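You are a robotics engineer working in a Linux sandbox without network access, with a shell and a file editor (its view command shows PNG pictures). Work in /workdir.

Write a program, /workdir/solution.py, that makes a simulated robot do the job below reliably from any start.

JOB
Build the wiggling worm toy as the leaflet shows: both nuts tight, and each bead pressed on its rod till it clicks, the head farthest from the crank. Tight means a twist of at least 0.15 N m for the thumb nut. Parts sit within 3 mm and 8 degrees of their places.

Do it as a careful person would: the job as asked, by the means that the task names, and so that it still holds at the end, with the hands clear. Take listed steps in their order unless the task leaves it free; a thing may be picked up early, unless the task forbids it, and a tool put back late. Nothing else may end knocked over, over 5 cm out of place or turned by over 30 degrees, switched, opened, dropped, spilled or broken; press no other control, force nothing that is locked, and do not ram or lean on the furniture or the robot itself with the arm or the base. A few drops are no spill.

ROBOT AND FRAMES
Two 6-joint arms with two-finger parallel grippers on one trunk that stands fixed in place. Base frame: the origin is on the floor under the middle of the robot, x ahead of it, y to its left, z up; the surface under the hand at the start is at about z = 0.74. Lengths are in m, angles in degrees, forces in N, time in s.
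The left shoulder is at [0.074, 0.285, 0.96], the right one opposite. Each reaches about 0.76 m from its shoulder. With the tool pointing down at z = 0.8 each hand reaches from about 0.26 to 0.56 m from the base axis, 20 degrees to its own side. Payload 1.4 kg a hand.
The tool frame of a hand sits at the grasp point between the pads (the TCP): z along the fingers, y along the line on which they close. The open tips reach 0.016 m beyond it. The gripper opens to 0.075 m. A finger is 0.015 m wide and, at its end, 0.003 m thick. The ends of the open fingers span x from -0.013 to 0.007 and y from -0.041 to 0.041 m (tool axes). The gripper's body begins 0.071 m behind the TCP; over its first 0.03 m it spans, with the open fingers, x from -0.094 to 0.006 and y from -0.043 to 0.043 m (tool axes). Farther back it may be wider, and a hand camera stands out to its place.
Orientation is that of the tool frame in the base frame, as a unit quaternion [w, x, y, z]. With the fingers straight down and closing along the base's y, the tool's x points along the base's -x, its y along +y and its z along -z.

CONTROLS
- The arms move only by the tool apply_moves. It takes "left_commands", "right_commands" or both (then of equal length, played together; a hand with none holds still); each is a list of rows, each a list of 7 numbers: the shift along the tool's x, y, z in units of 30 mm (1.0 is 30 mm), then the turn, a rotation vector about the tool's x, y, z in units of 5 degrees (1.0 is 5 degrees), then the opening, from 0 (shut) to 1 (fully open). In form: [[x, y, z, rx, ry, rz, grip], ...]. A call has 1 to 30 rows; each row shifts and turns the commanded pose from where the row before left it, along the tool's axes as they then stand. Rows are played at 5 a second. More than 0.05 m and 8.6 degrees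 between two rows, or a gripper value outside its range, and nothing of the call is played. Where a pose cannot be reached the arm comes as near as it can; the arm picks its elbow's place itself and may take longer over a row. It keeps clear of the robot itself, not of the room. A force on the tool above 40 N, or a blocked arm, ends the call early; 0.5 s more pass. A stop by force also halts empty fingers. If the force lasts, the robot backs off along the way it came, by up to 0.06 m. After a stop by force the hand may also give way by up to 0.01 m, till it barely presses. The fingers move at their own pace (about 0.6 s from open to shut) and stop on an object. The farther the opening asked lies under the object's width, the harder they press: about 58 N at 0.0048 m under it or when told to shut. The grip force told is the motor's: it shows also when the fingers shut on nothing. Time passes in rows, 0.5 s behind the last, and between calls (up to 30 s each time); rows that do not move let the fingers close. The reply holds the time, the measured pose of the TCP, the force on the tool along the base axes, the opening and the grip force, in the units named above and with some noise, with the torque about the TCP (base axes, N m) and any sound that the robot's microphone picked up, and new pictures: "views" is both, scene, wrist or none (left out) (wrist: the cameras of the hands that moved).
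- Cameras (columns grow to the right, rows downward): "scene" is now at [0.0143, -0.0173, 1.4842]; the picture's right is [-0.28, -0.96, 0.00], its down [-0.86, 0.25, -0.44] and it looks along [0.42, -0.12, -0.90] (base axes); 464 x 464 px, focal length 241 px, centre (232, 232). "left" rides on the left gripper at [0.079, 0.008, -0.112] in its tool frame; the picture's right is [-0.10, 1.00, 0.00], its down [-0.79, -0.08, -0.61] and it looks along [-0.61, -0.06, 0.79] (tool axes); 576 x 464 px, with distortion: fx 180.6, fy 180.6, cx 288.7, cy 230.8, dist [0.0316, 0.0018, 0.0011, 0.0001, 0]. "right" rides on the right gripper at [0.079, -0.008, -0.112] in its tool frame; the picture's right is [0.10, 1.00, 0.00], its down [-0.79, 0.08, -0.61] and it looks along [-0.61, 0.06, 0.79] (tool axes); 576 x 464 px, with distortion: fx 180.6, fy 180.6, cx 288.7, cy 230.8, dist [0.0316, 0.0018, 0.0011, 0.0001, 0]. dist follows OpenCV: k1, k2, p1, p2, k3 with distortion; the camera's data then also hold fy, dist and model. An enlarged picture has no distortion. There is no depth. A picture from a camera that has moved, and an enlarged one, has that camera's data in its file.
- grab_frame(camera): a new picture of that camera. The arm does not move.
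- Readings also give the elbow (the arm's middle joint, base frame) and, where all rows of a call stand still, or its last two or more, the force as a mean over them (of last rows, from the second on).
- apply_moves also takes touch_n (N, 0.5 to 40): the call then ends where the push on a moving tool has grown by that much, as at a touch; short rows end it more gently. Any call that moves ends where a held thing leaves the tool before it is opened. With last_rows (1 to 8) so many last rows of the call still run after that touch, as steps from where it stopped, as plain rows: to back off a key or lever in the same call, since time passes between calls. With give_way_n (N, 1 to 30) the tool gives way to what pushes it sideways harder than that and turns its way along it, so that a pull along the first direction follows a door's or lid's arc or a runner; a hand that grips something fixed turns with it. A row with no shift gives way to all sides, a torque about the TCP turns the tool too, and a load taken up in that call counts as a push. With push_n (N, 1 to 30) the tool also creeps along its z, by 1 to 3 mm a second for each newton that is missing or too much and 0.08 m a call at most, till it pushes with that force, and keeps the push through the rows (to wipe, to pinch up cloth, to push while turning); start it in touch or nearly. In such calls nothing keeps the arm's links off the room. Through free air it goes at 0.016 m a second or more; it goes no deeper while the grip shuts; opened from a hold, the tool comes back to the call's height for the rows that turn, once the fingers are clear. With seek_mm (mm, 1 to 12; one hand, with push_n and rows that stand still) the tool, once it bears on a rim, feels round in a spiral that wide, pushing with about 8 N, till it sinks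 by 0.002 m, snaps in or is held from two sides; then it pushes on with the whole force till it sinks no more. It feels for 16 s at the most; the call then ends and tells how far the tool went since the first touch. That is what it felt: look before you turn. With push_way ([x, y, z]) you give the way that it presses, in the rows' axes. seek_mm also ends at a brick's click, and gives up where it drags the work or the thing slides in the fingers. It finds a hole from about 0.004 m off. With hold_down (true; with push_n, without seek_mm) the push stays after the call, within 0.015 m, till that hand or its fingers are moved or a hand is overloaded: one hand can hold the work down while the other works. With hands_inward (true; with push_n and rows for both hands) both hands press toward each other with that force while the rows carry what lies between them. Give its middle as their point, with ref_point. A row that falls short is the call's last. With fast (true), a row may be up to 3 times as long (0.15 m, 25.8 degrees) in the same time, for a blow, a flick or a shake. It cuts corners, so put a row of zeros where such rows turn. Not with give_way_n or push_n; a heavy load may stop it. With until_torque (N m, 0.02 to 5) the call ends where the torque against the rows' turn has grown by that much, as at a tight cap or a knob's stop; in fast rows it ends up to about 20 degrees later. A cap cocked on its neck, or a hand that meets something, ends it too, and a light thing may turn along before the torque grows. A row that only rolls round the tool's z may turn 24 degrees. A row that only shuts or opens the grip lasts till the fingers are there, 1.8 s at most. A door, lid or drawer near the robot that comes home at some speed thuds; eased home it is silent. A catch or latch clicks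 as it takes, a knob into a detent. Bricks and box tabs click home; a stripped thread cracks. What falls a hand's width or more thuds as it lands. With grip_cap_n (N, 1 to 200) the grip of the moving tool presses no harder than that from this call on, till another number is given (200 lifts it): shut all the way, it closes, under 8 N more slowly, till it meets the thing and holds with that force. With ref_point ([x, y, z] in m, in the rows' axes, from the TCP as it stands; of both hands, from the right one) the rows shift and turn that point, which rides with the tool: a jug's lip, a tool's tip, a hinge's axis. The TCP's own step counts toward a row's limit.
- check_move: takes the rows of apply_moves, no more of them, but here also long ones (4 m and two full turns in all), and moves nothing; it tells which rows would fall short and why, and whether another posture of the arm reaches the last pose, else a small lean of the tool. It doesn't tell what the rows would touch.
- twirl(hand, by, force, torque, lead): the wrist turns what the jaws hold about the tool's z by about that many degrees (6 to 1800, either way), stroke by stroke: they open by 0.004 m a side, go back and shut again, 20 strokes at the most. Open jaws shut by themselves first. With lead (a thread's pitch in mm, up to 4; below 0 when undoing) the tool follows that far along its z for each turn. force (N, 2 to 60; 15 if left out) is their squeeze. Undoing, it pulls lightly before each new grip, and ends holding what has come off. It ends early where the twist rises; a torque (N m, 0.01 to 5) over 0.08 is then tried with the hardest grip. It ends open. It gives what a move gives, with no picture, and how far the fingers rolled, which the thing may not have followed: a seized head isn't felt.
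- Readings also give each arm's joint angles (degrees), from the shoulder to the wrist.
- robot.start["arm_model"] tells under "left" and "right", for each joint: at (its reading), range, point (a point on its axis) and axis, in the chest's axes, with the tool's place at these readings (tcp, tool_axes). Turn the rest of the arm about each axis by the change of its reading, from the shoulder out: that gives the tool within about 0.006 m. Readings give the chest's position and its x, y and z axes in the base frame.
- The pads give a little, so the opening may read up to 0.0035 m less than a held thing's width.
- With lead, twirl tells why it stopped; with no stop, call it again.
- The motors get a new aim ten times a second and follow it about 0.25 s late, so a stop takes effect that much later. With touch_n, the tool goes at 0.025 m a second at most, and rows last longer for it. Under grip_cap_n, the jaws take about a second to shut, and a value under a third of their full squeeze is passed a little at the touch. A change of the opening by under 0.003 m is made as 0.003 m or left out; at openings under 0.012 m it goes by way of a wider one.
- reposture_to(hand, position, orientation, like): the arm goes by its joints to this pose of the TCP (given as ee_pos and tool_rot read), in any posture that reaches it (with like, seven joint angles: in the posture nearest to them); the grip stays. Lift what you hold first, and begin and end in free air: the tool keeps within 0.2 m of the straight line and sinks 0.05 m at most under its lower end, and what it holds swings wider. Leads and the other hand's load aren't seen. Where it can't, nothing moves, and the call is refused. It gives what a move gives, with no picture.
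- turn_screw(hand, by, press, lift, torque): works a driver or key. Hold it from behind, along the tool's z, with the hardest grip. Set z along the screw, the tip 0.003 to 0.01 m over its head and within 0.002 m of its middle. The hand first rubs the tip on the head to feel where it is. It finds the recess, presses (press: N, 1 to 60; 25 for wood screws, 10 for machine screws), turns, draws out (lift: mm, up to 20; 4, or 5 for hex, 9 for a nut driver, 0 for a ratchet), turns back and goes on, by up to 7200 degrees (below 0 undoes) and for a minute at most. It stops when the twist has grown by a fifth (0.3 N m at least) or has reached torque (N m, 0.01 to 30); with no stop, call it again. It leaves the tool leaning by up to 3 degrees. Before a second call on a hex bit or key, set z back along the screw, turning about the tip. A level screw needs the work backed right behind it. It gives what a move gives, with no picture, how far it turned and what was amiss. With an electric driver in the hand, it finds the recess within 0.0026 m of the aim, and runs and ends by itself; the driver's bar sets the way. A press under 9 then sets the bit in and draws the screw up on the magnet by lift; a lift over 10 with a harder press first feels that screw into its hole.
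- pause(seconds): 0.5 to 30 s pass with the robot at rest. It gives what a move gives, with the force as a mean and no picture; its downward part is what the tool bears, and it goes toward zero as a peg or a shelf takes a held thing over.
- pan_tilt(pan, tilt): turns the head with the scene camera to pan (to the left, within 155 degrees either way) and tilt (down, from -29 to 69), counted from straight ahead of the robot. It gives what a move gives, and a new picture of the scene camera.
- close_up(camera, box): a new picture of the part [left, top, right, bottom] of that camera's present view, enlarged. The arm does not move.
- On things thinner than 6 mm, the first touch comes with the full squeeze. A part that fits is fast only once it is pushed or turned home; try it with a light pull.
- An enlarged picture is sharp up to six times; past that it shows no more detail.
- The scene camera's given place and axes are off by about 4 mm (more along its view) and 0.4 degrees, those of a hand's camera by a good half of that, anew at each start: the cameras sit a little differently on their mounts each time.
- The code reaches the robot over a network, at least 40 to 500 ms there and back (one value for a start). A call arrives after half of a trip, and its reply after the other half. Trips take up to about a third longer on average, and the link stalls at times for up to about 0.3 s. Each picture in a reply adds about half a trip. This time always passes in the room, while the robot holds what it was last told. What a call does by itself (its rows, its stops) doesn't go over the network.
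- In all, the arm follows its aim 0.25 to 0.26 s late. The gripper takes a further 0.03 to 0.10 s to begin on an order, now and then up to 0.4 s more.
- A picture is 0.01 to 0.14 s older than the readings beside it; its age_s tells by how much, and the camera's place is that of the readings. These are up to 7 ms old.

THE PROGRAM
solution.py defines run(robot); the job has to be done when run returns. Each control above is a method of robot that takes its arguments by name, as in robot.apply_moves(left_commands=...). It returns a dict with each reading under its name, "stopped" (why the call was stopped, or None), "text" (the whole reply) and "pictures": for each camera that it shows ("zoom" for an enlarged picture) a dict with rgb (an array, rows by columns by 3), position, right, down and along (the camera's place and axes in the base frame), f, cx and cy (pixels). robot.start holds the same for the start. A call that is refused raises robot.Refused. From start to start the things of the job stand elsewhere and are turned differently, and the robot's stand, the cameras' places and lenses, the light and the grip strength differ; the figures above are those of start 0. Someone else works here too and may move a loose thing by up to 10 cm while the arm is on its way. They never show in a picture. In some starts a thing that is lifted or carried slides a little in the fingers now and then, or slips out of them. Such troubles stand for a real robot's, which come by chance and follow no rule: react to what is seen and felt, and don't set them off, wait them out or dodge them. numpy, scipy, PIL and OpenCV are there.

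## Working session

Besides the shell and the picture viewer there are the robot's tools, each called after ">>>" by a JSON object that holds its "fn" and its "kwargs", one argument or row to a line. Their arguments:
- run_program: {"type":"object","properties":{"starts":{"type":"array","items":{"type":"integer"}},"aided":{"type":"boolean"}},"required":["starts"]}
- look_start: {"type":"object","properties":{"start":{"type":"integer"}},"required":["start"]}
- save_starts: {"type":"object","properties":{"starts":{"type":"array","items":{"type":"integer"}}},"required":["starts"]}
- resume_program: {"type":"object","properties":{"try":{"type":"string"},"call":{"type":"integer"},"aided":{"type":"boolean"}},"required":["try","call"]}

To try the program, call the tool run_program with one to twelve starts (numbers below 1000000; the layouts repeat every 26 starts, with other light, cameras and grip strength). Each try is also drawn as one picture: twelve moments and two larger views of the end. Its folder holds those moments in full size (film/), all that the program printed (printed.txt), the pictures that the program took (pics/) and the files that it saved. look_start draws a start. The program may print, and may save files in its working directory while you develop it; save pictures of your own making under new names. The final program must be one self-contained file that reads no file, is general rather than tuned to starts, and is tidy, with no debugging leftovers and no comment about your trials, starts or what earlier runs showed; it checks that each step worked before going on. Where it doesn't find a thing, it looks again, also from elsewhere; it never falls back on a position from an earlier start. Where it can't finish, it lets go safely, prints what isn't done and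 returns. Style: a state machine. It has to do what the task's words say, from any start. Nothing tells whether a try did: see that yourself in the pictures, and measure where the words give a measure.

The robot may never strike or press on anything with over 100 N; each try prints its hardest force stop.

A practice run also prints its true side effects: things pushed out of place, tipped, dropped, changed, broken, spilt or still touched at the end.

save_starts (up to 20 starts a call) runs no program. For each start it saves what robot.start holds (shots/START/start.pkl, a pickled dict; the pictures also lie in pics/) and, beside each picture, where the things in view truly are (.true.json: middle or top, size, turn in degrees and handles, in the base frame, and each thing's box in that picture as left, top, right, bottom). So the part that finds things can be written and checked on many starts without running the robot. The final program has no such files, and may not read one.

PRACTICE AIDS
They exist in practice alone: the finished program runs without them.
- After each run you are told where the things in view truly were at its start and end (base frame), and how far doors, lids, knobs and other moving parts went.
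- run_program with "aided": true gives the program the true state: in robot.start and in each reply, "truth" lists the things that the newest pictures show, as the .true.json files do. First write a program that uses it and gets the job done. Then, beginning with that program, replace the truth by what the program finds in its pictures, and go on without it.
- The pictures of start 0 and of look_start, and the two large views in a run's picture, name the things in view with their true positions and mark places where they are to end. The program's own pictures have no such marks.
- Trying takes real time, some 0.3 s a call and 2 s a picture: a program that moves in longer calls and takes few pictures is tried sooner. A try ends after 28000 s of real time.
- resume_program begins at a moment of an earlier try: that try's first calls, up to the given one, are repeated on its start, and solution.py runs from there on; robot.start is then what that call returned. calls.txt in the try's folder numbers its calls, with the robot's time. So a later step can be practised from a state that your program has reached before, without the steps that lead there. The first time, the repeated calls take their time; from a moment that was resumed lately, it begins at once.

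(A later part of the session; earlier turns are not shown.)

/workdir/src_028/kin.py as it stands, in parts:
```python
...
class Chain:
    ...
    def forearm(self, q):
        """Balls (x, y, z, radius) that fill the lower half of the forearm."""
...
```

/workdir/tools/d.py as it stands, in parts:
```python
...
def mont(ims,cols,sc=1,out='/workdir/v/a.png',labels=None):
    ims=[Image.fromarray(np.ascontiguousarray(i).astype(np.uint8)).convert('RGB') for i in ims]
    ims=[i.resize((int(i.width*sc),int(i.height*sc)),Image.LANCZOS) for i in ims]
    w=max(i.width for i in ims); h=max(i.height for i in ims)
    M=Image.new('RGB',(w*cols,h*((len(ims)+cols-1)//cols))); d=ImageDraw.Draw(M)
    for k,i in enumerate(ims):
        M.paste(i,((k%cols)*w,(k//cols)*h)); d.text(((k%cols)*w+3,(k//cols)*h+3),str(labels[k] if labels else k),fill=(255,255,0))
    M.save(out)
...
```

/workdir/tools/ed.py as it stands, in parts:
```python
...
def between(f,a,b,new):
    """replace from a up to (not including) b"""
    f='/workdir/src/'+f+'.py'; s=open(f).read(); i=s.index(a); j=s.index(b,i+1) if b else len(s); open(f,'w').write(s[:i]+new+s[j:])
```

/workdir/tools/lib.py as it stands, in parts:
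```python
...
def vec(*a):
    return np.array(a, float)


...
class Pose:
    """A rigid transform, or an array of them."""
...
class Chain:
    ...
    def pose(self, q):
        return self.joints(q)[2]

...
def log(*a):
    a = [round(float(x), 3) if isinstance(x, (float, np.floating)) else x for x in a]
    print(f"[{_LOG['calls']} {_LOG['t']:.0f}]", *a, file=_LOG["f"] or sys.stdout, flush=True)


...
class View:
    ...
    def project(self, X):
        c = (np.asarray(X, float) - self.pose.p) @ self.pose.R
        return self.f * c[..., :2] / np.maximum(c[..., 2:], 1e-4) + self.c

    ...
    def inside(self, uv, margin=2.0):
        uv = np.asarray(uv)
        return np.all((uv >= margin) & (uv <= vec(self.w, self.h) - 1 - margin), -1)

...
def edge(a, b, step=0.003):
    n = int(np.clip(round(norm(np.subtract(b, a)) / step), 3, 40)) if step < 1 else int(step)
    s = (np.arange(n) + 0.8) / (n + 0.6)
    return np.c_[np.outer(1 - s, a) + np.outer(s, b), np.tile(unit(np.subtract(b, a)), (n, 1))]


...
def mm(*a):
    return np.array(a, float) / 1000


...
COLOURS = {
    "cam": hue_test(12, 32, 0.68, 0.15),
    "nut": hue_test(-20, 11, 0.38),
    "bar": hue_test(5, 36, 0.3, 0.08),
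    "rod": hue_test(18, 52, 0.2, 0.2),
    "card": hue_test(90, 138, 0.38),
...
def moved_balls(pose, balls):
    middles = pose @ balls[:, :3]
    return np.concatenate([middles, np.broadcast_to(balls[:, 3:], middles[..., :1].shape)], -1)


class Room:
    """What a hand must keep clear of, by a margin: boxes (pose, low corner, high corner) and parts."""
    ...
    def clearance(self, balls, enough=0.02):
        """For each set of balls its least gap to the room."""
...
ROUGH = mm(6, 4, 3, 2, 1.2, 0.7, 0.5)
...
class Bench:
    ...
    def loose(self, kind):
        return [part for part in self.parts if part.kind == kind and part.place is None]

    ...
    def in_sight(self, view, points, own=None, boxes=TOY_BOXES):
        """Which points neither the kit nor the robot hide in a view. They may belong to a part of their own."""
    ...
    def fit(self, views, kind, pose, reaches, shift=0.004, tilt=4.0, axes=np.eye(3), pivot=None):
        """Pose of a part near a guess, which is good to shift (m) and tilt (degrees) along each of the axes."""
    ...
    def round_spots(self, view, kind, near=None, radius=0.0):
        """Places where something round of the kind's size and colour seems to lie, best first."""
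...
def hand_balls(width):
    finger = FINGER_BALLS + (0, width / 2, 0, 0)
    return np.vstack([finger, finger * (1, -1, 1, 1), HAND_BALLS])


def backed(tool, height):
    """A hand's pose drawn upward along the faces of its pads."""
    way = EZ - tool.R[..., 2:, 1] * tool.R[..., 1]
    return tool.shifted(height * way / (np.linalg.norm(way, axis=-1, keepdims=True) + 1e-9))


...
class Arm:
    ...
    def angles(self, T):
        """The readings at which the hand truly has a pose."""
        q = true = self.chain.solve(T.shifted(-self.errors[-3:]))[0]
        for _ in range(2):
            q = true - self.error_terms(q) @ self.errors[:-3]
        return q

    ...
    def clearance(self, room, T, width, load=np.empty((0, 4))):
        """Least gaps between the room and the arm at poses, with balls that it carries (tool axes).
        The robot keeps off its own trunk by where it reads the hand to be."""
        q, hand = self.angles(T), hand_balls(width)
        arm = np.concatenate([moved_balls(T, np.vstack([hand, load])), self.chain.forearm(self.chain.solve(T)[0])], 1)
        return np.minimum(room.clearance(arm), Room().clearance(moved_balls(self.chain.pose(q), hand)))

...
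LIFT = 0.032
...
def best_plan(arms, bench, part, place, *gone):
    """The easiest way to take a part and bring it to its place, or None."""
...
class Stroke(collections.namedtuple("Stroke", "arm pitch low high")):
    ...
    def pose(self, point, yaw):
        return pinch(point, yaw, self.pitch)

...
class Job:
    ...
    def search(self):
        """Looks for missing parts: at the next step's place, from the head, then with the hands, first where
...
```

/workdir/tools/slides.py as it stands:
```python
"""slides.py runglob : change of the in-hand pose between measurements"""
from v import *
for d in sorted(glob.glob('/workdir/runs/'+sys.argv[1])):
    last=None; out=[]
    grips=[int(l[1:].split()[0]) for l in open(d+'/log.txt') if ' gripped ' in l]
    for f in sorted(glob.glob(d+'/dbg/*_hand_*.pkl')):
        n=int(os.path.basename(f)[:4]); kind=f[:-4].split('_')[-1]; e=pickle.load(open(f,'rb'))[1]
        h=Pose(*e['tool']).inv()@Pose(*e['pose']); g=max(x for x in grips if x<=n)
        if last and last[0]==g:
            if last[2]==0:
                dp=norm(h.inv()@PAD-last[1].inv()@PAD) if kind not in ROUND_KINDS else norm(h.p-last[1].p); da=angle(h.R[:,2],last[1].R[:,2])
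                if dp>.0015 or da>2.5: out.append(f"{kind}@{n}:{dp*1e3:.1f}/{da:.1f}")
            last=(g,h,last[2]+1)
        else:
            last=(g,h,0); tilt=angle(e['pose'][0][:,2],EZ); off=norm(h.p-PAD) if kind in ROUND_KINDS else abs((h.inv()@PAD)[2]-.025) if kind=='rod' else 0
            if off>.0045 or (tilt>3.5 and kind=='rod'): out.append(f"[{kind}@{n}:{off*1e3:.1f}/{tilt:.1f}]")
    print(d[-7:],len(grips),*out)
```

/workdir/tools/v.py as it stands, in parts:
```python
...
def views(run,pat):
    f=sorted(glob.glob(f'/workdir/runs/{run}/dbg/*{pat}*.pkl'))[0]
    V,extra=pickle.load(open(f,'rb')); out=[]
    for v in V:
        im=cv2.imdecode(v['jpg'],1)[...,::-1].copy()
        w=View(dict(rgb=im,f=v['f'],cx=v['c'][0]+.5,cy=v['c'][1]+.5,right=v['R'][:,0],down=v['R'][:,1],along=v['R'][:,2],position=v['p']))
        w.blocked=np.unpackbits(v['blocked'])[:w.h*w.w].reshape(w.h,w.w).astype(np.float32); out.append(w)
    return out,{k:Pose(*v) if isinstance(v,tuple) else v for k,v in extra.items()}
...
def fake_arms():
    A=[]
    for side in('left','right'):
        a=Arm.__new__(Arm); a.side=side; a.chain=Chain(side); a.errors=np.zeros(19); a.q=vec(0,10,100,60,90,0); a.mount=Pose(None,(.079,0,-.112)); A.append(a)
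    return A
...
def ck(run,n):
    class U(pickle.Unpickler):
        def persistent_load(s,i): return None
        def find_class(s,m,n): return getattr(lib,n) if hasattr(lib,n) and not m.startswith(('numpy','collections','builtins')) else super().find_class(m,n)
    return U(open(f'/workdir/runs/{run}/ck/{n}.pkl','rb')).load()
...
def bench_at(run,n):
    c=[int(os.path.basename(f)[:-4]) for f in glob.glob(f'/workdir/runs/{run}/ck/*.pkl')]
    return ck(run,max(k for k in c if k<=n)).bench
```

View /workdir/v/a.png

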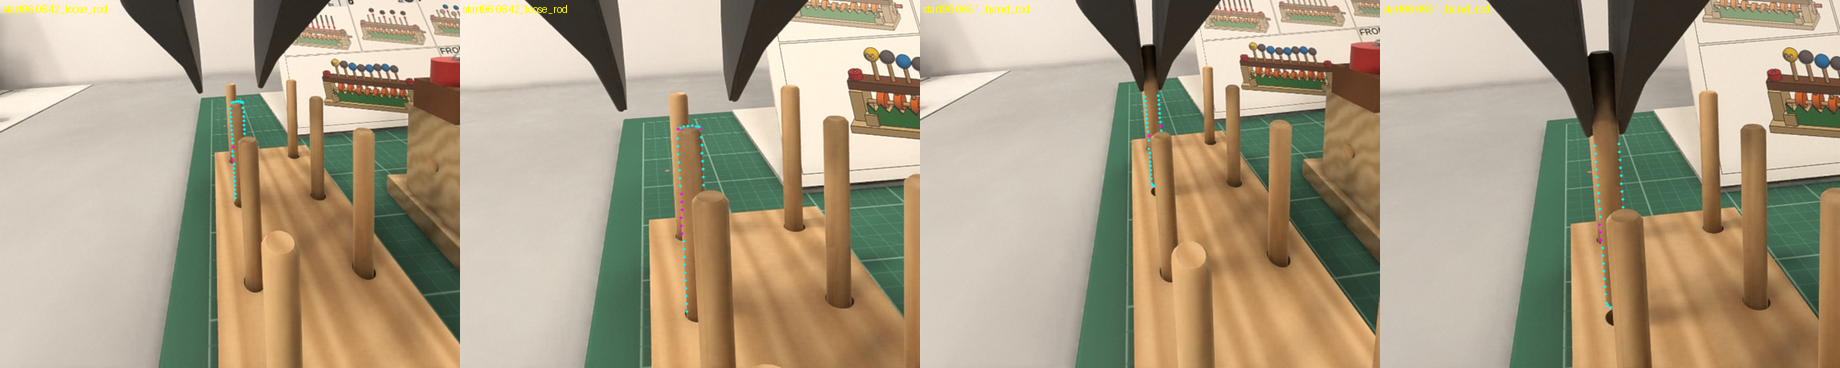

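```bash
cd /workdir/tools; python3 slides.py '02[78]_start*' | cut -c1-260 | head -40; cd ..; grep -a -c "slipped at" runs/02[478]_start*/log.txt | grep -v ":0"; echo; tools/l1 028_start86 755 1104 'stroke left|twist|find|CHOOSE|TAKE|RECOVER|look|hover|toy|miss |in hand|placed|hole|marks|cams|RELEASE|INSERT|PRESS' 130
```

```text
start52 15 bar@106:1.7/1.3 rod@469:1.6/1.1 rod@634:1.8/1.0
start54 19
start56 0
start58 4 card@49:3.4/0.5 card@246:6.0/0.6 card@417:7.8/2.8
start60 3 [nut@144:4.9/0.4]
start61 2
start65 21 [head@1199:5.9/0.6]
start66 19 rod@656:2.5/1.4
start69 21 card@49:2.3/3.2 rod@678:1.6/1.3
start70 1
start73 21 [nut@168:5.1/0.5] [nut@362:6.0/36.0] [grey@962:5.7/0.2]
start77 3
tart103 3 card@48:1.9/1.8
start78 24 card@62:1.8/1.7 rod@635:1.5/0.4 [blue@1019:5.6/0.5]
start79 21 bar@103:2.6/0.9 [nut@289:4.9/31.9] rod@671:1.6/0.9 rod@709:2.2/2.4
start80 9 rod@510:2.1/1.3 rod@574:1.5/1.8 rod@608:1.6/0.9
start82 22 card@51:1.0/2.9 rod@457:3.0/1.0 rod@651:1.9/1.8 rod@683:1.6/0.1
start84 23 rod@466:2.0/1.1 rod@534:1.6/1.9 rod@682:1.9/1.4 rod@710:1.6/0.8
start86 15 [nut@310:6.2/23.6] nut@314:4.2/11.1 rod@674:5.0/2.5 [rod@703:5.0/2.8] rod@707:7.8/2.6
start87 27 card@74:2.1/0.9 [nut@335:6.1/28.9] rod@501:1.8/2.2 rod@696:1.5/1.6 grey@1166:2.6/0.0 [blue@1277:6.2/61.3]
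start92 20 card@48:5.4/1.1 nut@292:1.4/5.8 grey@939:9.0/9.4
start94 21 [nut@106:5.0/0.2] [rod@652:6.0/2.2] rod@656:8.3/1.8
start95 22 [nut@106:4.8/0.7] rod@505:6.2/1.9 rod@666:1.6/1.2 [blue@1184:6.2/0.6]
start96 13 [nut@246:4.9/0.1] [nut@478:4.5/30.9] [rod@651:0.6/6.0] rod@655:1.9/3.7

765 seen rod [-0.4 -0.34 0.11] [0.58 -0.95 0.03] 0.875 126; 777 seen rod [0.01 0.96 -0.03] [-1.56 0.16 -0.05] 0.903 130; 791 seen grey [0.64 0.96 0.17] [0. 0. 0.] 0.935 172; 792 press left [22. 32. 77. 69. 85. 40.] pitch [0. 4.]; 796 seen grey [-1.03 -0.54 1.77] [0. 0. 0.] 0.941 144; 802 TEXT heard: snap; 802 pressed 12 [1. 1.88 4.04] [-0.9 0.7 12.7] 20.2 snap; 809 seen grey [-0.15 -1.48 -0.79] [0. 0. 0.] 0.92 149; 809 APPROACH ; 809 plan left 0.867 at [-86.96 -262.68 12.5] [65. 63. 58. 31. 91. 7.] pitch [28. -0.] ; 812 seen grey [-0.09 0.18 0.] [0. 0. 0.] 0.826 119; 817 gripped 26.6 [0.11 -0.1 -0.59] 54.5; 826 seen rod [0.14 0.18 0.08] [0.03 -0.74 0.] 0.698 88; 839 seen grey [0.71 0.06 0.82] [0. 0. 0.] 0.864 152; 839 press left [40. 42. 63. 73. 92. -32.] pitch [0. -4.]; 843 seen grey [0.23 0.01 0.24] [0. 0. 0.] 0.914 171; 849 TEXT heard: snap; 849 pressed 8 [-1.29 1.19 2.76] [0.8 -0.9 6.7] 20.2 snap; 856 seen grey [1.41 -0.31 -1.14] [0. 0. 0.] 0.93 186; 856 APPROACH ; 857 plan right 1.772 at [201.72 -246.26 12.5] [1. 50. 84. 16. 56. -56.] pitch [40. -0.] ; 860 seen grey [-0.28 -1.15 0.] [0. 0. 0.] 0.917 132; 866 gripped 26.6 [-0.37 0.12 -1.08] 54.2; 875 seen rod [-1.19 -0.07 0.16] [0.07 -2.34 0.09] 0.868 125; 891 seen grey [3.12 3.85 0.39] [0. 0. 0.] 0.905 152; 891 press right [49. 44. 56. 71. 96. -31.] pitch [0. 8.]; 895 seen grey [0.28 -0.1 -0.08] [0. 0. 0.] 0.956 172; 896 TEXT heard: snap; 898 pressed 4 [-0.32 1.69 2.67] [2.2 1.8 3.7] 19.8 snap; 905 seen grey [-1.97 -2.06 -0.62] [0. 0.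 0.] 0.945 189; 905 SEARCH ; 938 missing ['grey']; 938 SEARCH ; 971 missing ['grey']; 971 SEARCH ; 1004 missing ['grey']; 1004 SEARCH ; 1037 missing ['grey']; 1037 SEARCH ; 1070 missing ['grey']; 1070 SEARCH ; 1103 missing ['grey']; 1103 SEARCH ; 1103 GIVE_UP ; 1104 END [('grey', 7), ('blue', 2), ('blue', 4), ('blue', 6), ('head', 0)] cpu 108.943; 
```

```bash
cd /workdir; tools/l1 028_start87 880 1470 'stroke left|twist|find|CHOOSE|TAKE|RECOVER|look|hover|toy|miss |in hand|placed|hole|marks|cams|RELEASE|INSERT|PRESS|APPROACH' 120
```

```text
881 seen grey [0.64 0.11 -1.46] [0. 0. 0.] 0.887 149; 881 EXAMINE ; 892 tilt 173.266 unseen 53 height 12.795 ('body bead', array([61.48, 30.82, 1.5]), {'yaw': 110.0, 'tilt': 14}); 892 plan right 16.497 at [-171.14 -380.4 3.5] [-9. 27. 150. -38. 128. 36.] pitch [52. -0.] (array([-155. , -190. ; 895 seen grey [-0.15 0.29 0.] [0. 0. 0.] 0.674 97; 902 gripped 26.5 [1.95 -0.12 0.95] 50.1; 905 SET_DOWN ; 912 down [1.4 -0.39 0.03]; 914 EXAMINE ; 927 tilt 68.26 unseen 46 height 13.279 ('body bead', array([-55.37, 20.8 , -9.5]), {'yaw': 53.0, 'tilt': 0}); 927 plan right 2.24 at [-143.35 -193.52 13.5] [9. 19. 143. -18. 95. 7.] pitch [34. 0.] (array([-155. , -240. , 12; 930 seen grey [0.55 2.58 0.] [0. 0. 0.] 0.708 102; 935 gripped 26.6 [0.09 0.6 0.] 50.4; 938 SET_DOWN ; 942 TEXT the right forearm leant on something, up to 5 N; 945 down [-1.26 1.3 1.47]; 947 EXAMINE ; 950 seen grey [-0.26 -1.93 0.] [0. 0. 0.] 0.028 4; 951 seen grey [-0.07 0.02 0.] [0. 0. 0.] 0.043 1; 951 EXAMINE ; 957 tilt 0.0 unseen 105 height 12.269 ('body bead', array([-0.62, -0.97, 0.5]), {'yaw': 53.0, 'tilt': 0}); 957 plan right 0.921 at [-197.98 -171.47 3.5] [17. 16. 149. -14. 97. 13.] pitch [28. -0.] ; 960 seen grey [-0.09 0.14 0.] [0. 0. 0.] 0.826 119; 965 gripped 27.0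 [-0.39 -0.61 -0.6] 49.8; 974 seen rod [-1.53 0.11 -0.55] [-0.25 -2.3 -0.06] 0.833 120; 991 seen rod [1.25 0.19 0.27] [-0.57 3.22 -0.09] 0.882 127; 1004 seen rod [0.89 0.13 -0.02] [-0.64 1.48 -0.05] 0.847 122; 1016 seen rod [0.5 -0.07 0.06] [0.53 1.74 -0.05] 0.84 121; 1030 seen grey [0.09 -1.25 0.58] [0. 0. 0.] 0.905 182; 1030 press right [27. 50. 48. 64. 93. -79.] pitch [0. 16.]; 1034 seen grey [0.08 0.05 0.09] [0. 0. 0.] 0.924 158; 1041 TEXT heard: snap; 1041 pressed 10 [0.09 3.2 5.17] [-3.5 -1.5 7.8] 20.9 snap; 1043 TEXT stopped in row 3 (right hand): the held thing left the tool; the commanded pose is now the measured one; 1048 seen grey [0.14 -1.4 -1.18] [0. 0. 0.] 0.924 171; 1048 EXAMINE ; 1061 tilt 55.928 unseen 51 height 13.382 ('body bead', array([56.74, -101.33, -7.5]), {'yaw': 110.0, 'tilt': 14}); 1061 plan right 2.166 at [-194.82 -234.8 12.5] [-4. 17. 142. -9. 81. -18.] pitch [28. -0.] (array([-155. , -240. ; 1064 seen grey [0.32 -0.26 0.] [0. 0. 0.] 0.806 116; 1069 gripped 26.8 [0.31 -0.32 -0.22] 50.2; 1072 SET_DOWN ; 1078 down [-0.55 0.27 0.36]; 1080 EXAMINE ; 1093 tilt 61.065 unseen 52 height 13.2 ('body bead', array([36.26, -106.86, -7.5]), {'yaw': 110.0, 'tilt': 14}); 1093 plan right 3.095 at [-173.98 -230.8 12.5] [2. 20. 137. -7. 97. 14.] pitch [28. -0.] (array([-155. , -240. , ; 1096 seen grey [2.77 -1.11 0.] [0. 0. 0.] 0.833 120; 1101 gripped 26.5 [0.7 -0.15 0.75] 50.0; 1104 SET_DOWN ; 1110 down [-0.03 -0.65 1.43]; 1112 EXAMINE ; 1125 tilt 76.524 unseen 53 height 13.318 ('body bead', array([35.73, -105.93, -8.5]), {'yaw': 110.0, 'tilt': 14}); 1125 plan right 3.493 at [-173.53 -231.76 13.5] [-1. 20. 156. -44. 89. -2.] pitch [46. -0.] (array([-155. , -240.; 1128 seen grey [-5.45 -3.06 0.] [0. 0. 0.] 0.785 113; 1133 gripped 26.5 [0.88 0.11 0.27] 50.1; 1136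 SET_DOWN ; 1142 down [-0.11 -0.74 2.53]; 1144 EXAMINE ; 1150 tilt 0.0 unseen 97 height 12.064 ('body bead', array([35.82, -105.84, -8.5]), {'yaw': 110.0, 'tilt': 14}); 1150 plan right 0.844 at [-173.62 -231.85 13.5] [-0. 20. 138. -8. 89. -1.] pitch [28. -0.] ; 1153 seen grey [-4.96 -3.16 0.] [0. 0. 0.] 0.889 128; 1158 gripped 26.8 [-0.96 0.43 -0.71] 49.9; 1167 seen rod [2.61 1.25 -0.39] [-4.02 4.9 -0.14] 0.84 121; 1182 seen grey [0.34 0.02 0.46] [0. 0. 0.] 0.888 175; 1182 press right [21. 50. 48. 68. 91. -85.] pitch [-0. 12.]; 1186 seen grey [-0.2 -0.18 0.15] [0. 0. 0.] 0.877 142; 1194 TEXT heard: snap; 1194 pressed 14 [-0.8 1.22 7.76] [2.9 1. 13.1] 20.9 snap; 1196 TEXT stopped in row 3 (right hand): the held thing left the tool; the commanded pose is now the measured one; 1201 seen grey [0.22 0.22 -1.69] [0. 0. 0.] 0.885 161; 1201 plan right 2.026 at [46.68 -306.7 12.5] [-7. 52. 85. 0. 85. -7.] pitch [40. 0.] ; 1204 seen blue [-0.56 -0.15 0.] [0. 0. 0.] 0.674 97; 1210 gripped 26.8 [0.16 0.17 -1.13] 49.8; 1219 seen rod [-0.6 0.23 0.04] [0. -1.99 0.05] 0.726 61; 1236 seen blue [0.39 1.69 0.58] [0. 0. 0.] 0.844 135; 1236 press right [35. 51. 49. 57. 91. -86.] pitch [0. 20.]; 1240 seen blue [0.04 0.28 -0.05] [0. 0. 0.] 0.816 120; 1246 TEXT heard: snap; 1246 pressed 10 [-1.19 3.89 5.34] [-2.2 -1. 10.] 20.5 snap; 1247 TEXT stopped in row 5 (right hand): the held thing left the tool; the commanded pose is now the measured one; 1253 seen blue [0.35 -0.63 -1.29] [0. 0. 0.] 0.853 145; 1253 EXAMINE ; 1266 tilt 61.614 unseen 52 height 13.528 ('body bead', array([-2.96, -1.51, 1.5]), {'yaw': 110.0, 'tilt': 14}); 1266 plan right 5.153 at [-142.77 -338.84 3.5] [-17. 32. 117. 8. 83. -17.] pitch [22. 0.] (array([-155. , -140. ,; 1269 seen blue [0.18 0.66 0.] [0. 0. 0.] 0.91 131; 1274 gripped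 25.9 [-0.2 -1.07 0.14] 49.6; 1277 SET_DOWN ; 1283 down [-0.85 0.21 -0.41]; 1285 EXAMINE ; 1299 tilt 74.899 unseen 31 height 13.299 ('body bead', array([-0.79, -1.79, 0.5]), {'yaw': 46.0, 'tilt': 57}); 1301 plan right 4.704 at [-167.65 -131.15 13.5] [24. 21. 142. -19. 114. 31.] pitch [40. -0.] (array([-155. , -140; 1304 seen blue [-0.91 -0.11 0.] [0. 0. 0.] 0.688 99; 1309 gripped 26.8 [0.26 0.6 -0.22] 50.2; 1312 SET_DOWN ; 1318 down [-0.64 0.15 0.89]; 1320 EXAMINE ; 1331 tilt 116.198 unseen 40 height 13.261 ('body bead', array([-3. , -3.73, -0.5]), {'yaw': 11.0, 'tilt': 116}); 1333 plan right 12.737 at [-167.45 -131.22 13.5] [15. 31. 115. 27. 74. -75.] pitch [16. 0.] (array([-155. , -240.; 1336 seen blue [-2.6 -1.88 0.] [0. 0. 0.] 0.743 107; 1342 gripped 26.6 [-0.63 -0.09 -1.29] 50.3; 1345 SET_DOWN ; 1351 down [-0.91 -0.46 0.45]; 1353 EXAMINE ; 1365 tilt 81.854 unseen 333 height 13.114 ('body bead', array([-1.38, 0.88, -0.5]), {'yaw': -97.0, 'tilt': 80}); 1365 plan right 4.913 at [-174.5 -231.59 13.5] [-1. 20. 156. -45. 89. -2.] pitch [46. -0.] (array([-155. , -140. ; 1368 seen blue [-0.34 1.77 0.] [0. 0. 0.] 0.708 102; 1375 gripped 26.8 [0.27 0.18 -0.54] 49.6; 1378 SET_DOWN ; 1384 down [-1.13 0.21 0.32]; 1386 EXAMINE ; 1392 tilt 0.0 unseen 104 height 12.228 ('body bead', array([-1.51, -2.79, -0.5]), {'yaw': -136.0, 'tilt': 0}); 1393 plan left 2.414 at [-167.93 -131.14 13.5] [55. 58. 78. -3. 84. -4.] pitch [46. -0.] ; 1397 seen blue [-1.97 1.01 0.] [0. 0. 0.] 0.639 92; 1402 gripped 25.9 [0.27 -0.72 0.97] 50.3; 1411 seen rod [-0.44 -0.04 0.17] [-0.28 -0.92 0.03] 0.637 51; 1426 seen blue [1.62 -0.03 0.66] [0. 0. 0.] 0.804 119; 1427 press right [19. 52. 47. 63. 87. 78.] pitch [0. -16.]; 1431 seen blue [-1.01 0.38 1.16] [0. 0. 0.] 0.83 161; 1439 TEXT heard: snap; 1439 pressed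 12 [2.25 -7.1 7.91] [-4.3 -1.2 10.2] 20.9 snap; 1440 TEXT stopped in row 5 (right hand): the held thing left the tool; the commanded pose is now the measured one; 1446 seen blue [-2.97 0.6 -2.16] [0. 0. 0.] 0.904 169; 1446 EXAMINE ; 1446 tilt 0.0 unseen 260 height 12.5 ('thumb nut', array([-59.95, 16.01, 85.5]), {'yaw': 146.0, 'tilt': 0}); 1446 plan right 7.843 at [57.24 -168.24 12.5] [5. 68. 48. 39. 82. 7.] pitch [21.65 -10.] ; 1449 seen blue [0. 0. 0.] [0. 0. 0.] 0.0 0; 1450 seen blue [0. 0. 0.] [0. 0. 0.] 0.0 0; 1450 TROUBLE Hindered('the part is hidden'); 1452 plan right 9.963 at [57.1 -167.9 12.5] [5. 68. 48. 39. 82. 7.] pitch [21.65 -10.] ; 1455 seen blue [0. 0. 0.] [0. 0. 0.] 0.0 0; 1456 seen blue [0. 0. 0.] [0. 0. 0.] 0.0 0; 1456 TROUBLE Hindered('the part is hidden'); 1458 plan right 11.637 at [57.12 -168.11 12.5] [2. 69. 46. 41. 76. 21.] pitch [15.01 -20.] ; 1461 seen blue [0. 0. 0.] [0. 0. 0.] 0.0 0; 1462 seen blue [0. 0. 0.] [0. 0. 0.] 0.0 0; 1462 TROUBLE Hindered('the part is hidden'); 1464 plan right 12.873 at [57.13 -167.96 12.5] [5. 68. 48. 39. 82. 7.] pitch [21.65 -10.] ; 1467 seen blue [0. 0. 0.] [0. 0. 0.] 0.0 0; 1468 seen blue [0. 0. 0.] [0. 0. 0.] 0.0 0; 1468 TROUBLE Hindered('the part is hidden'); 1470 plan right 14.572 at [57.09 -167.71 12.5] [2. 69. 46. 41. 76. 21.] pitch [15.01 -20.] ; 
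```

```bash
cd /workdir/tools; cat > t.py <<'E'
from v import *
run='028_start86'; b=bench_at(run,938); X=vec(.196,-.195,.753); ims=[]; L=[]
for f in sorted(glob.glob(f'/workdir/runs/{run}/dbg/*_s[we][ea]*.pkl')):
    n=int(os.path.basename(f)[:4])
    if n>940: break
    V,_=views(run,os.path.basename(f)[:-4])
    for v in V:
        u=v.project(X)
        if v.inside(u[None],5)[0]:
            s=b.round_spots(v,'grey',X,0.03); fit=b.fit([v],'grey',Pose(None,X),ROUGH[1:],mm(5,5,0))
            print(n,u.round(),b.in_sight(v,X[None]),len(s),round(fit.share,2),fit.count)
            P=cv2.copyMakeBorder(v.rgb,50,50,50,50,0); M=cv2.copyMakeBorder(np.uint8(COLOURS['grey'](v))*255,50,50,50,50,0); x,y=int(u[0]),int(u[1])
            ims.append(np.vstack([P[y:y+100,x:x+100],np.dstack([M[y:y+100,x:x+100]]*3)])); L.append(str(n))
mont(ims,8,2,labels=L)
E
python3 t.py; grep -n -A12 "^COLOURS" ../src/*.py | cut -d- -f3- | cut -c1-170
```

```text
40 [297. 381.] [ True] 2 0.84 42
42 [317. 118.] [ True] 4 0.75 54
44 [ 69. 173.] [ True] 2 0.85 61
914 [297. 381.] [ True] 2 0.78 39
916 [317. 111.] [ True] 4 0.89 64
918 [ 65. 174.] [ True] 3 0.71 51
../src/kit.py:57:COLOURS = {
    "cam": hue_test(12, 32, 0.68, 0.15),
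    "nut": hue_test(-20, 11, 0.38),
    "bar": hue_test(5, 36, 0.3, 0.08),
    "rod": hue_test(18, 52, 0.2, 0.2),
    "card": hue_test(90, 138, 0.38),
    "blue": hue_test(190, 235, 0.42),
    "head": hue_test(36, 64, 0.6, 0.2),
    "grey": lambda v: (v.sat < 0.34) & (v.val > 0.12) & ~v.mat_mask(),
}


class Prism:
```

View /workdir/v/a.png

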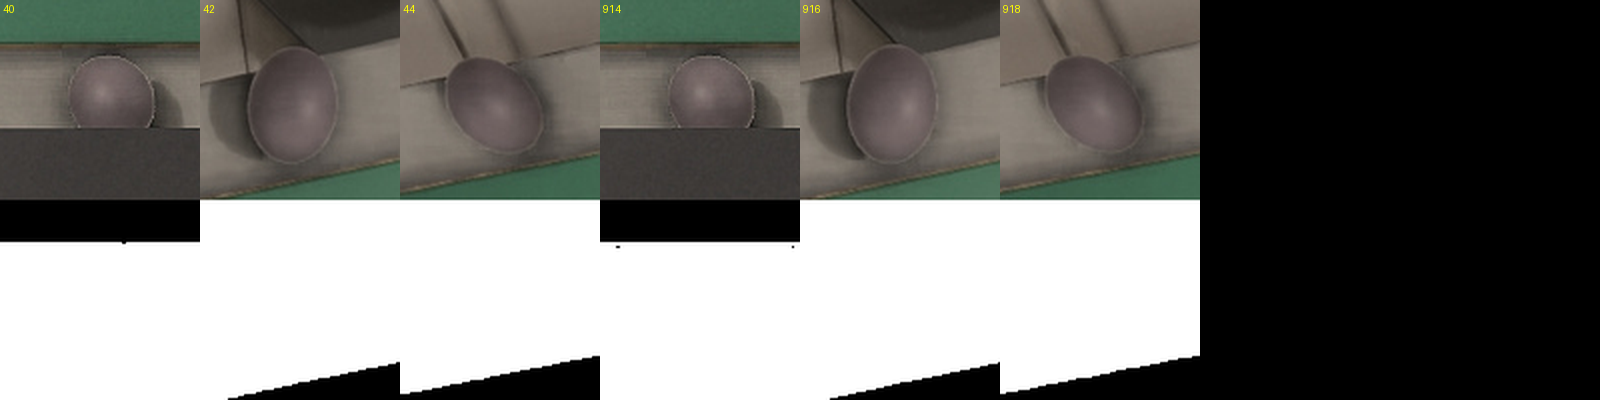

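```bash
cd /workdir/tools; cat > t.py <<'E'
from v import *
run='028_start86'; b=bench_at(run,938); X=vec(.196,-.195,.753)
for pat in('0040_search','0042_sweep','0044_sweep','0916_sweep'):
    V,_=views(run,pat)
    for v in V:
        u=v.project(X)
        if v.inside(u[None],5)[0]:
            s=b.round_spots(v,'grey'); print(pat,[tuple(((p-X)[:2]*1e3).round()) for p in s])
            print([(tuple(((f.pose.p-X)[:2]*1e3).round()),round(f.share,2),f.count) for f in (b.fit([v],'grey',Pose(None,p),ROUGH[1:],mm(5,5,0)) for p in s)])
print(b.empty_spots,[(p.kind,p.pose.p.round(3)) for p in b.parts if p.place is None])
E
python3 t.py
```

```text
0040_search [(177.0, -67.0), (105.0, -31.0), (6.0, 2.0), (6.0, -37.0), (6.0, 26.0), (3.0, 83.0)]
[((176.0, -68.0), 0.96, 69), ((106.0, -31.0), 1.0, 72), ((5.0, -2.0), 0.33, 20), ((5.0, -39.0), 0.23, 14), ((6.0, 24.0), 0.29, 18), ((5.0, 83.0), 0.18, 11)]
0042_sweep [(108.0, -31.0), (177.0, -67.0), (9.0, -1.0), (6.0, -37.0), (3.0, 26.0), (-12.0, -16.0), (339.0, 131.0)]
[((106.0, -31.0), 0.93, 67), ((176.0, -68.0), 0.94, 68), ((7.0, -4.0), 0.35, 25), ((7.0, -42.0), 0.22, 16), ((4.0, 23.0), 0.24, 17), ((-14.0, -19.0), 0.14, 10), ((341.0, 133.0), 0.25, 13)]
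0044_sweep [(108.0, -31.0), (174.0, -67.0), (9.0, -1.0), (3.0, 251.0), (6.0, -37.0), (6.0, 29.0), (3.0, 302.0), (186.0, -82.0)]
[((106.0, -31.0), 0.94, 68), ((177.0, -68.0), 0.86, 62), ((7.0, -2.0), 0.26, 19), ((3.0, 251.0), 0.28, 20), ((6.0, -36.0), 0.26, 19), ((6.0, 28.0), 0.19, 14), ((4.0, 305.0), 0.23, 15), ((185.0, -81.0), 0.15, 11)]
0916_sweep [(351.0, 251.0), (336.0, 239.0), (348.0, 203.0), (9.0, -1.0), (351.0, 131.0), (6.0, -37.0), (3.0, 26.0), (-12.0, -19.0), (333.0, 158.0)]
[((356.0, 253.0), 0.65, 17), ((329.0, 236.0), 0.64, 27), ((349.0, 202.0), 0.47, 22), ((7.0, -2.0), 0.29, 21), ((351.0, 131.0), 0.27, 9), ((7.0, -36.0), 0.17, 12), ((4.0, 24.0), 0.15, 11), ((-11.0, -18.0), 0.14, 10), ((328.0, 159.0), 0.56, 27)]
[] [('blue', array([ 0.48, -0.27,  0.76])), ('blue', array([ 0.51, -0.21,  0.76])), ('blue', array([ 0.53, -0.29,  0.76])), ('head', array([ 0.22, -0.36,  0.75]))]
```

```bash
cd /workdir
grep -ah TEXT runs/02[78]_start*/log.txt | sed 's/^\[[0-9 ]*\] *TEXT //; s/[0-9.]\+/N/g; s/left\|right/S/g' | cut -c1-110 | sort | uniq -c | sort -rn | head -14; python3 - <<'E'
import re,glob
for f in sorted(glob.glob('runs/028_start*/log.txt')):
    cur=[]
    def out():
        if cur:
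            y0=cur[0][1]; u=0; last=y0; s=[]
            for m,y,d in cur:
                u+=(last-y+15)%30-15 if abs((last-y+180)%360-180)>14 else (last-y+180)%360-180; last=y; s.append(f"{u:.0f}:{m*100:.0f}")
            print(f[14:-8],' '.join(s[-16:]),'d',cur[-1][2])
    for l in open(f,errors='ignore'):
        if 'TIGHTEN' in l: out(); cur=[]
        m=re.search(r"twist (\S+) (\S+) dragged (\S+).*'yaw': (\S+),",l)
        if m: cur.append((float(m[2]),float(m[4]),float(m[3])))
    out()
E
```

```text
     87 heard: snap
     42 stopped in row N (S hand): the held thing S the tool; the commanded pose is now the measured one
     35 S hand out of reach, approached as far as the arm can: row N (row N: the arm would meet the robot's body; shor
      6 the S forearm leant on something, up to N N | hardest press of base, trunk or arm so far: N N | stopped in row
      6 S hand out of reach, approached as far as the arm can: row N (row N: the arm can't take that pose from this po
      5 the S forearm leant on something, up to N N | hardest press of base, trunk or arm so far: N N
      5 the S forearm leant on something, up to N N
      4 stopped in row N (S hand): the force on the tool passed its limit at N N (the readings are from after the stop
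      2 stopped in row N (S hand): the arm was blocked (arm near the robot's body); the commanded pose is now the meas
      2 heard: thud
      2 heard: snap | stopped in row N (S hand): the held thing S the tool; the commanded pose is now the measured one
      2 hardest press of base, trunk or arm so far: N N
      1 the S forearm leant on something, up to N N | stopped in row N (S hand): the arm was blocked; the commanded po
      1 stopped in row N (S hand): the torque grew by the amount asked; the commanded pose is now the measured one
103 0:3 3:6 6:9 13:7 20:0 27:6 34:4 41:11 47:15 50:18 52:24 55:27 57:30 58:31 d 0.076
78 0:6 3:5 6:6 13:6 20:4 27:11 34:9 40:8 47:17 49:24 52:27 54:35 d 0.329
78 0:9 3:3 6:2 12:7 20:7 27:8 34:6 41:2 47:3 54:9 61:20 63:19 66:21 68:29 71:33 d 0.087
79 0:27 2:29 d 3.384
79 0:7 3:5 6:6 13:8 20:5 26:6 34:4 40:6 46:16 49:28 52:30 55:35 d 0.586
80 0:5 4:3 6:6 14:8 21:3 28:4 35:8 42:5 48:8 55:12 57:21 60:26 63:30 65:27 d 2.607
80 83:19 86:24 88:21 89:15 89:15 90:16 93:21 96:24 98:24 101:27 103:26 105:20 107:25 110:26 112:28 115:33 d 0.096
82 0:10 3:4 6:5 13:7 20:5 27:7 34:22 36:18 39:23 41:25 45:26 d 3.228
82 0:5 4:4 7:2 13:3 20:-0 27:5 34:7 40:10 47:29 49:30 52:34 d 0.062
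84 0:2 3:8 6:7 13:4 21:1 27:10 34:4 41:13 43:24 45:29 48:31 d 0.142
84 0:6 3:8 6:5 13:7 20:2 27:2 34:5 41:1 48:10 54:21 56:29 59:28 61:34 d 0.021
86 0:3 3:6 6:6 13:4 20:7 27:7 33:13 35:23 39:24 41:29 44:29 46:37 d 0.906
86 0:3 3:6 6:1 12:8 19:5 26:5 33:2 40:3 46:16 49:24 51:32 53:39 d 0.105
87 44:25 45:22 45:11 45:19 46:29 47:27 51:14 54:6 57:17 60:8 63:17 76:11 76:13 76:16 76:29 77:35 d 1.511
87 0:2 3:7 6:7 12:4 20:6 27:8 33:8 40:18 42:15 44:35 47:36 d 0.049
92 12:4 19:3 26:9 33:6 40:6 46:5 53:6 60:6 67:2 74:11 80:18 83:20 85:23 87:23 90:34 92:36 d 0.248
92 77:20 80:19 82:15 84:21 86:16 86:19 87:21 88:18 91:23 93:16 96:26 99:29 101:24 104:30 104:23 104:47 d 0.04
94 0:4 3:7 5:4 12:1 20:6 27:1 33:7 40:3 47:11 53:22 56:32 58:33 d 0.331
94 0:9 3:10 6:3 13:4 20:3 27:7 34:3 40:15 43:21 45:23 48:27 50:33 d -0.023
95 69:20 71:16 73:13 76:19 78:17 81:17 83:26 86:20 88:17 91:26 94:17 96:20 99:28 102:24 103:19 106:35 d 0.317
95 0:8 3:3 5:5 13:8 20:10 26:10 33:3 39:18 42:23 44:30 47:37 d -0.003
96 0:9 4:10 7:8 13:9 21:5 27:9 34:16 37:19 40:22 d 1.499
96 0:18 d 1.387
96 7:17 9:10 12:19 14:18 18:13 21:12 24:13 26:18 29:21 32:18 36:21 38:20 41:18 44:19 47:31 50:25 d 3.425
96 0:4 3:0 6:9 12:8 19:5 26:7 33:6 40:14 43:19 46:25 48:28 50:31 53:39 d -0.07
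```

```bash
cd /workdir/tools; cat ed.py; cat > e1.py <<'E'
from ed import *
between('kin','    def forearm(self, q):',None,'''    def forearm(self, q):
        """Balls (x, y, z, radius) that fill the lower half of the forearm and the motor that stands out of the wrist."""
        a1, a2, a3, a4 = np.radians(q - self.ZERO).T[:4]
        elbow = self.OUT + 1j * self.UPPER * np.exp(-1j * a2)
        fore, wrist = complex(*self.FORE[::2]) * np.exp(-1j * (a2 + a3)), np.exp(-1j * (a2 + a3 + a4))
        spots = np.stack([elbow + k * fore for k in (0.6, 0.8, 1)]
                         + [elbow + fore + k * complex(self.MOTOR, -self.DROP) * wrist for k in (0.5, 1)], -1)
        x, y = (spots.real.T * a for a in (np.cos(a1), self.sign * np.sin(a1)))
        return np.stack([x.T, y.T, spots.imag, 0 * spots.imag], -1) + np.r_[self.base, 0.042]
''') if False else None
E
tail -12 ../src/kin.py | head -3; grep -n "forearm" ../src/*.py; grep -a "robot's body\|can't take\|thud\|passed its" ../runs/028_start*/log.txt | sed 's/.*028_//; s/hand out of reach, approached as far as the arm can//' | cut -c1-200
```

```text
def sub(f,a,b,n=1):
    f='/workdir/src/'+f+'.py'; s=open(f).read(); assert a in s,(f,a); open(f,'w').write(s.replace(a,b,n))
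def between(f,a,b,new):
    """replace from a up to (not including) b"""
    f='/workdir/src/'+f+'.py'; s=open(f).read(); i=s.index(a); j=s.index(b,i+1) if b else len(s); open(f,'w').write(s[:i]+new+s[j:])
        s = self.sign
        return np.degrees([s * a1, a2, a3, pitch - a2 - a3, -s * a5, -s * a6]).T + self.ZERO, self.UPPER + fore - d

../src/arm.py:203:        arm = np.concatenate([moved_balls(T, np.vstack([hand, load])), self.chain.forearm(self.chain.solve(T)[0])], 1)
../src/kin.py:156:    def forearm(self, q):
../src/kin.py:157:        """Balls (x, y, z, radius) that fill the lower half of the forearm."""
start103/log.txt:[107 136]    TEXT left : row 2 (row 2: the arm would meet the robot's body; short by 0.009 m and 2.0 degrees)
start103/log.txt:[111 152]    TEXT left : row 26 (row 26: the arm would meet the robot's body; short by 0.004 m and 0.0 degrees)
start103/log.txt:[112 153]    TEXT left : row 1 (row 1: the arm would meet the robot's body; short by 0.004 m and 0.0 degrees)
start79/log.txt:[272 504]    TEXT left : row 1 (row 1: the arm can't take that pose from this posture; short by 0.0 m and 5.0 degrees)
start80/log.txt:[103 140]    TEXT left : row 2 (row 2: the arm would meet the robot's body; short by 0.005 m and 3.0 degrees)
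start80/log.txt:[104 141]    TEXT left : row 1 (row 1: the arm would meet the robot's body; short by 0.004 m and 2.0 degrees)
start80/log.txt:[111 148]    TEXT left : row 2 (row 2: the arm would meet the robot's body; short by 0.006 m and 0.0 degrees)
start84/log.txt:[277 517]    TEXT left : row 1 (row 1: the arm can't take that pose from this posture; short by 0.0 m and 4.0 degrees)
start87/log.txt:[482 802]    TEXT right : row 1 (row 1: the arm can't take that pose from this posture; short by 0.0 m and 5.0 degrees)
start92/log.txt:[477 812]    TEXT right : row 1 (row 1: the arm can't take that pose from this posture; short by 0.0 m and 3.0 degrees)
start92/log.txt:[492 828]    TEXT right : row 1 (row 1: the arm can't take that pose from this posture; short by 0.0 m and 3.0 degrees)
```

```bash
cd /workdir/tools; ./l1 028_start80 99 116 'look|toy' 150; cat > t.py <<'E'
from v import *
def show(arm,q,w):
    T=arm.chain.pose(vec(*q)); B=moved_balls(T,hand_balls(w)); c=Room().clearance(B[:,None],0.05); k=np.argsort(c)[:3]
    box=np.array([(x,y,z,0) for x in(6,-94) for y in(43,-43) for z in(-71,-101)])/1e3
    cb=Room().clearance(moved_balls(T,box)[:,None],0.05)
    print(w,[(tuple((hand_balls(w)[i]*1e3).round()),round(c[i]*1e3,1)) for i in k],'box',box[np.argmin(cb)]*1e3,round(cb.min()*1e3,1))
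A=fake_arms()[0]
show(A,[61,28,124,9,78,-34],.058); show(A,[66,43,96,41,90,-30],.058)
J=ck('028_start80',99); b=J.bench
for part in b.loose('nut'):
    p=best_plan(J.arms,b,part,0)
    if p and p.arm.side=='left':
        for h,w in((LIFT,.051),(0.02,.037),(0,.037),(LIFT,.025)): print(round(p.cost,2),h,end=' '); show(A,p.arm.angles(backed(p.tool,h)),w)
J=ck('028_start103',110); b=J.bench;p=best_plan(J.arms,b,b.loose('bar')[0],0); show(A,p.arm.angles(backed(p.tool,LIFT)),.058)
J=ck('028_start103',105); b=J.bench;p=best_plan(J.arms,b,b.loose('bar')[0],0); show(A,p.arm.angles(backed(p.tool,LIFT)),.058)
E
python3 t.py
```

```text
99 seen bar [0.54 0.44 -0.05] [0.12 -0.65 -0.01] 0.883 437; 99 placed bar 0 [0.5 0.47 -0.05] 0.662; 99 CHOOSE [('bar', 0)]; 99 CHOOSE [('nut', 0)]; 99 APPROACH ; 99 plan left 2.297 at [-203.27 111.14 -2.59] [65. 32. 121. 18. 106. -24.] pitch [-1.92 -16.58] ; 102 seen nut [-0.18 -3.24 0.42] [-1.26 -6.58 -1.6] 0.601 83; 102 TAKE ; 103 TEXT left: row 2 (row 2: the arm would meet the robot's body; short by 0.005 m and 3.0 d; 104 TEXT left: row 1 (row 1: the arm would meet the robot's body; short by 0.004 m and 2.0 d; 110 gripped 24.3 [0.19 -1.19 0.26] 54.4; 111 TEXT left: row 2 (row 2: the arm would meet the robot's body; short by 0.006 m and 0.0 d; 113 in hand [-0.58 -0.24 -2.68] [-1.11 -0.89 -0.13] 2.417 0.871 88 0.851; 113 INSERT ; 
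0.058 [((-76.0, -33.0, -63.0, 15.0), 1.6), ((-76.0, -33.0, -45.0, 13.0), 3.1), ((-42.0, -35.0, -63.0, 15.0), 3.6)] box [-94. -43. -71.   0.] 13.9
0.058 [((-76.0, -33.0, -63.0, 15.0), 7.0), ((-72.0, -21.0, -90.0, 27.0), 7.7), ((-42.0, -35.0, -63.0, 15.0), 8.6)] box [-94. -43. -71.   0.] 10.2
3.17 0.032 0.051 [((-76.0, -30.0, -45.0, 13.0), 11.4), ((-76.0, 30.0, -45.0, 13.0), 12.9), ((-76.0, -30.0, -63.0, 15.0), 20.4)] box [-94. -43. -71.   0.] 34.9
3.17 0.02 0.037 [((-76.0, -22.0, -45.0, 13.0), 11.3), ((-76.0, 22.0, -45.0, 13.0), 11.9), ((-76.0, -22.0, -63.0, 15.0), 15.3)] box [-94. -43. -71.   0.] 24.2
3.17 0 0.037 [((-76.0, -22.0, -45.0, 13.0), 11.3), ((-76.0, 22.0, -45.0, 13.0), 12.0), ((-76.0, -22.0, -63.0, 15.0), 13.9)] box [-94. -43. -71.   0.] 13.3
3.17 0.032 0.025 [((-76.0, -16.0, -45.0, 13.0), 11.7), ((-76.0, 16.0, -45.0, 13.0), 12.5), ((-76.0, -16.0, -63.0, 15.0), 21.0)] box [-94. -43. -71.   0.] 34.9
2.3 0.032 0.051 [((-16.0, -21.0, -90.0, 27.0), 6.4), ((-44.0, -21.0, -90.0, 27.0), 7.6), ((-72.0, -21.0, -90.0, 27.0), 8.8)] box [  6. -43. -71.   0.] 11.1
2.3 0.02 0.037 [((-16.0, -21.0, -90.0, 27.0), 4.5), ((-44.0, -21.0, -90.0, 27.0), 5.6), ((-72.0, -21.0, -90.0, 27.0), 6.6)] box [   6.  -43. -101.    0.] 12.7
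2.3 0 0.037 [((-16.0, -21.0, -90.0, 27.0), 9.2), ((-44.0, -21.0, -90.0, 27.0), 10.0), ((-72.0, -21.0, -90.0, 27.0), 10.9)] box [   6.  -43. -101.    0.] 11.3
2.3 0.032 0.025 [((-16.0, -21.0, -90.0, 27.0), 6.4), ((-44.0, -21.0, -90.0, 27.0), 7.6), ((-72.0, -21.0, -90.0, 27.0), 8.8)] box [  6. -43. -71.   0.] 11.1
0.058 [((-76.0, -33.0, -45.0, 13.0), 7.6), ((-76.0, -33.0, -63.0, 15.0), 8.9), ((-26.0, -38.0, -43.0, 12.0), 9.0)] box [-94. -43. -71.   0.] 21.8
0.058 [((-26.0, -38.0, -43.0, 12.0), 9.0), ((-52.0, -35.0, -37.0, 12.0), 9.2), ((-3.0, -38.0, -43.0, 12.0), 11.6)] box [  6. -43. -71.   0.] 22.4
```

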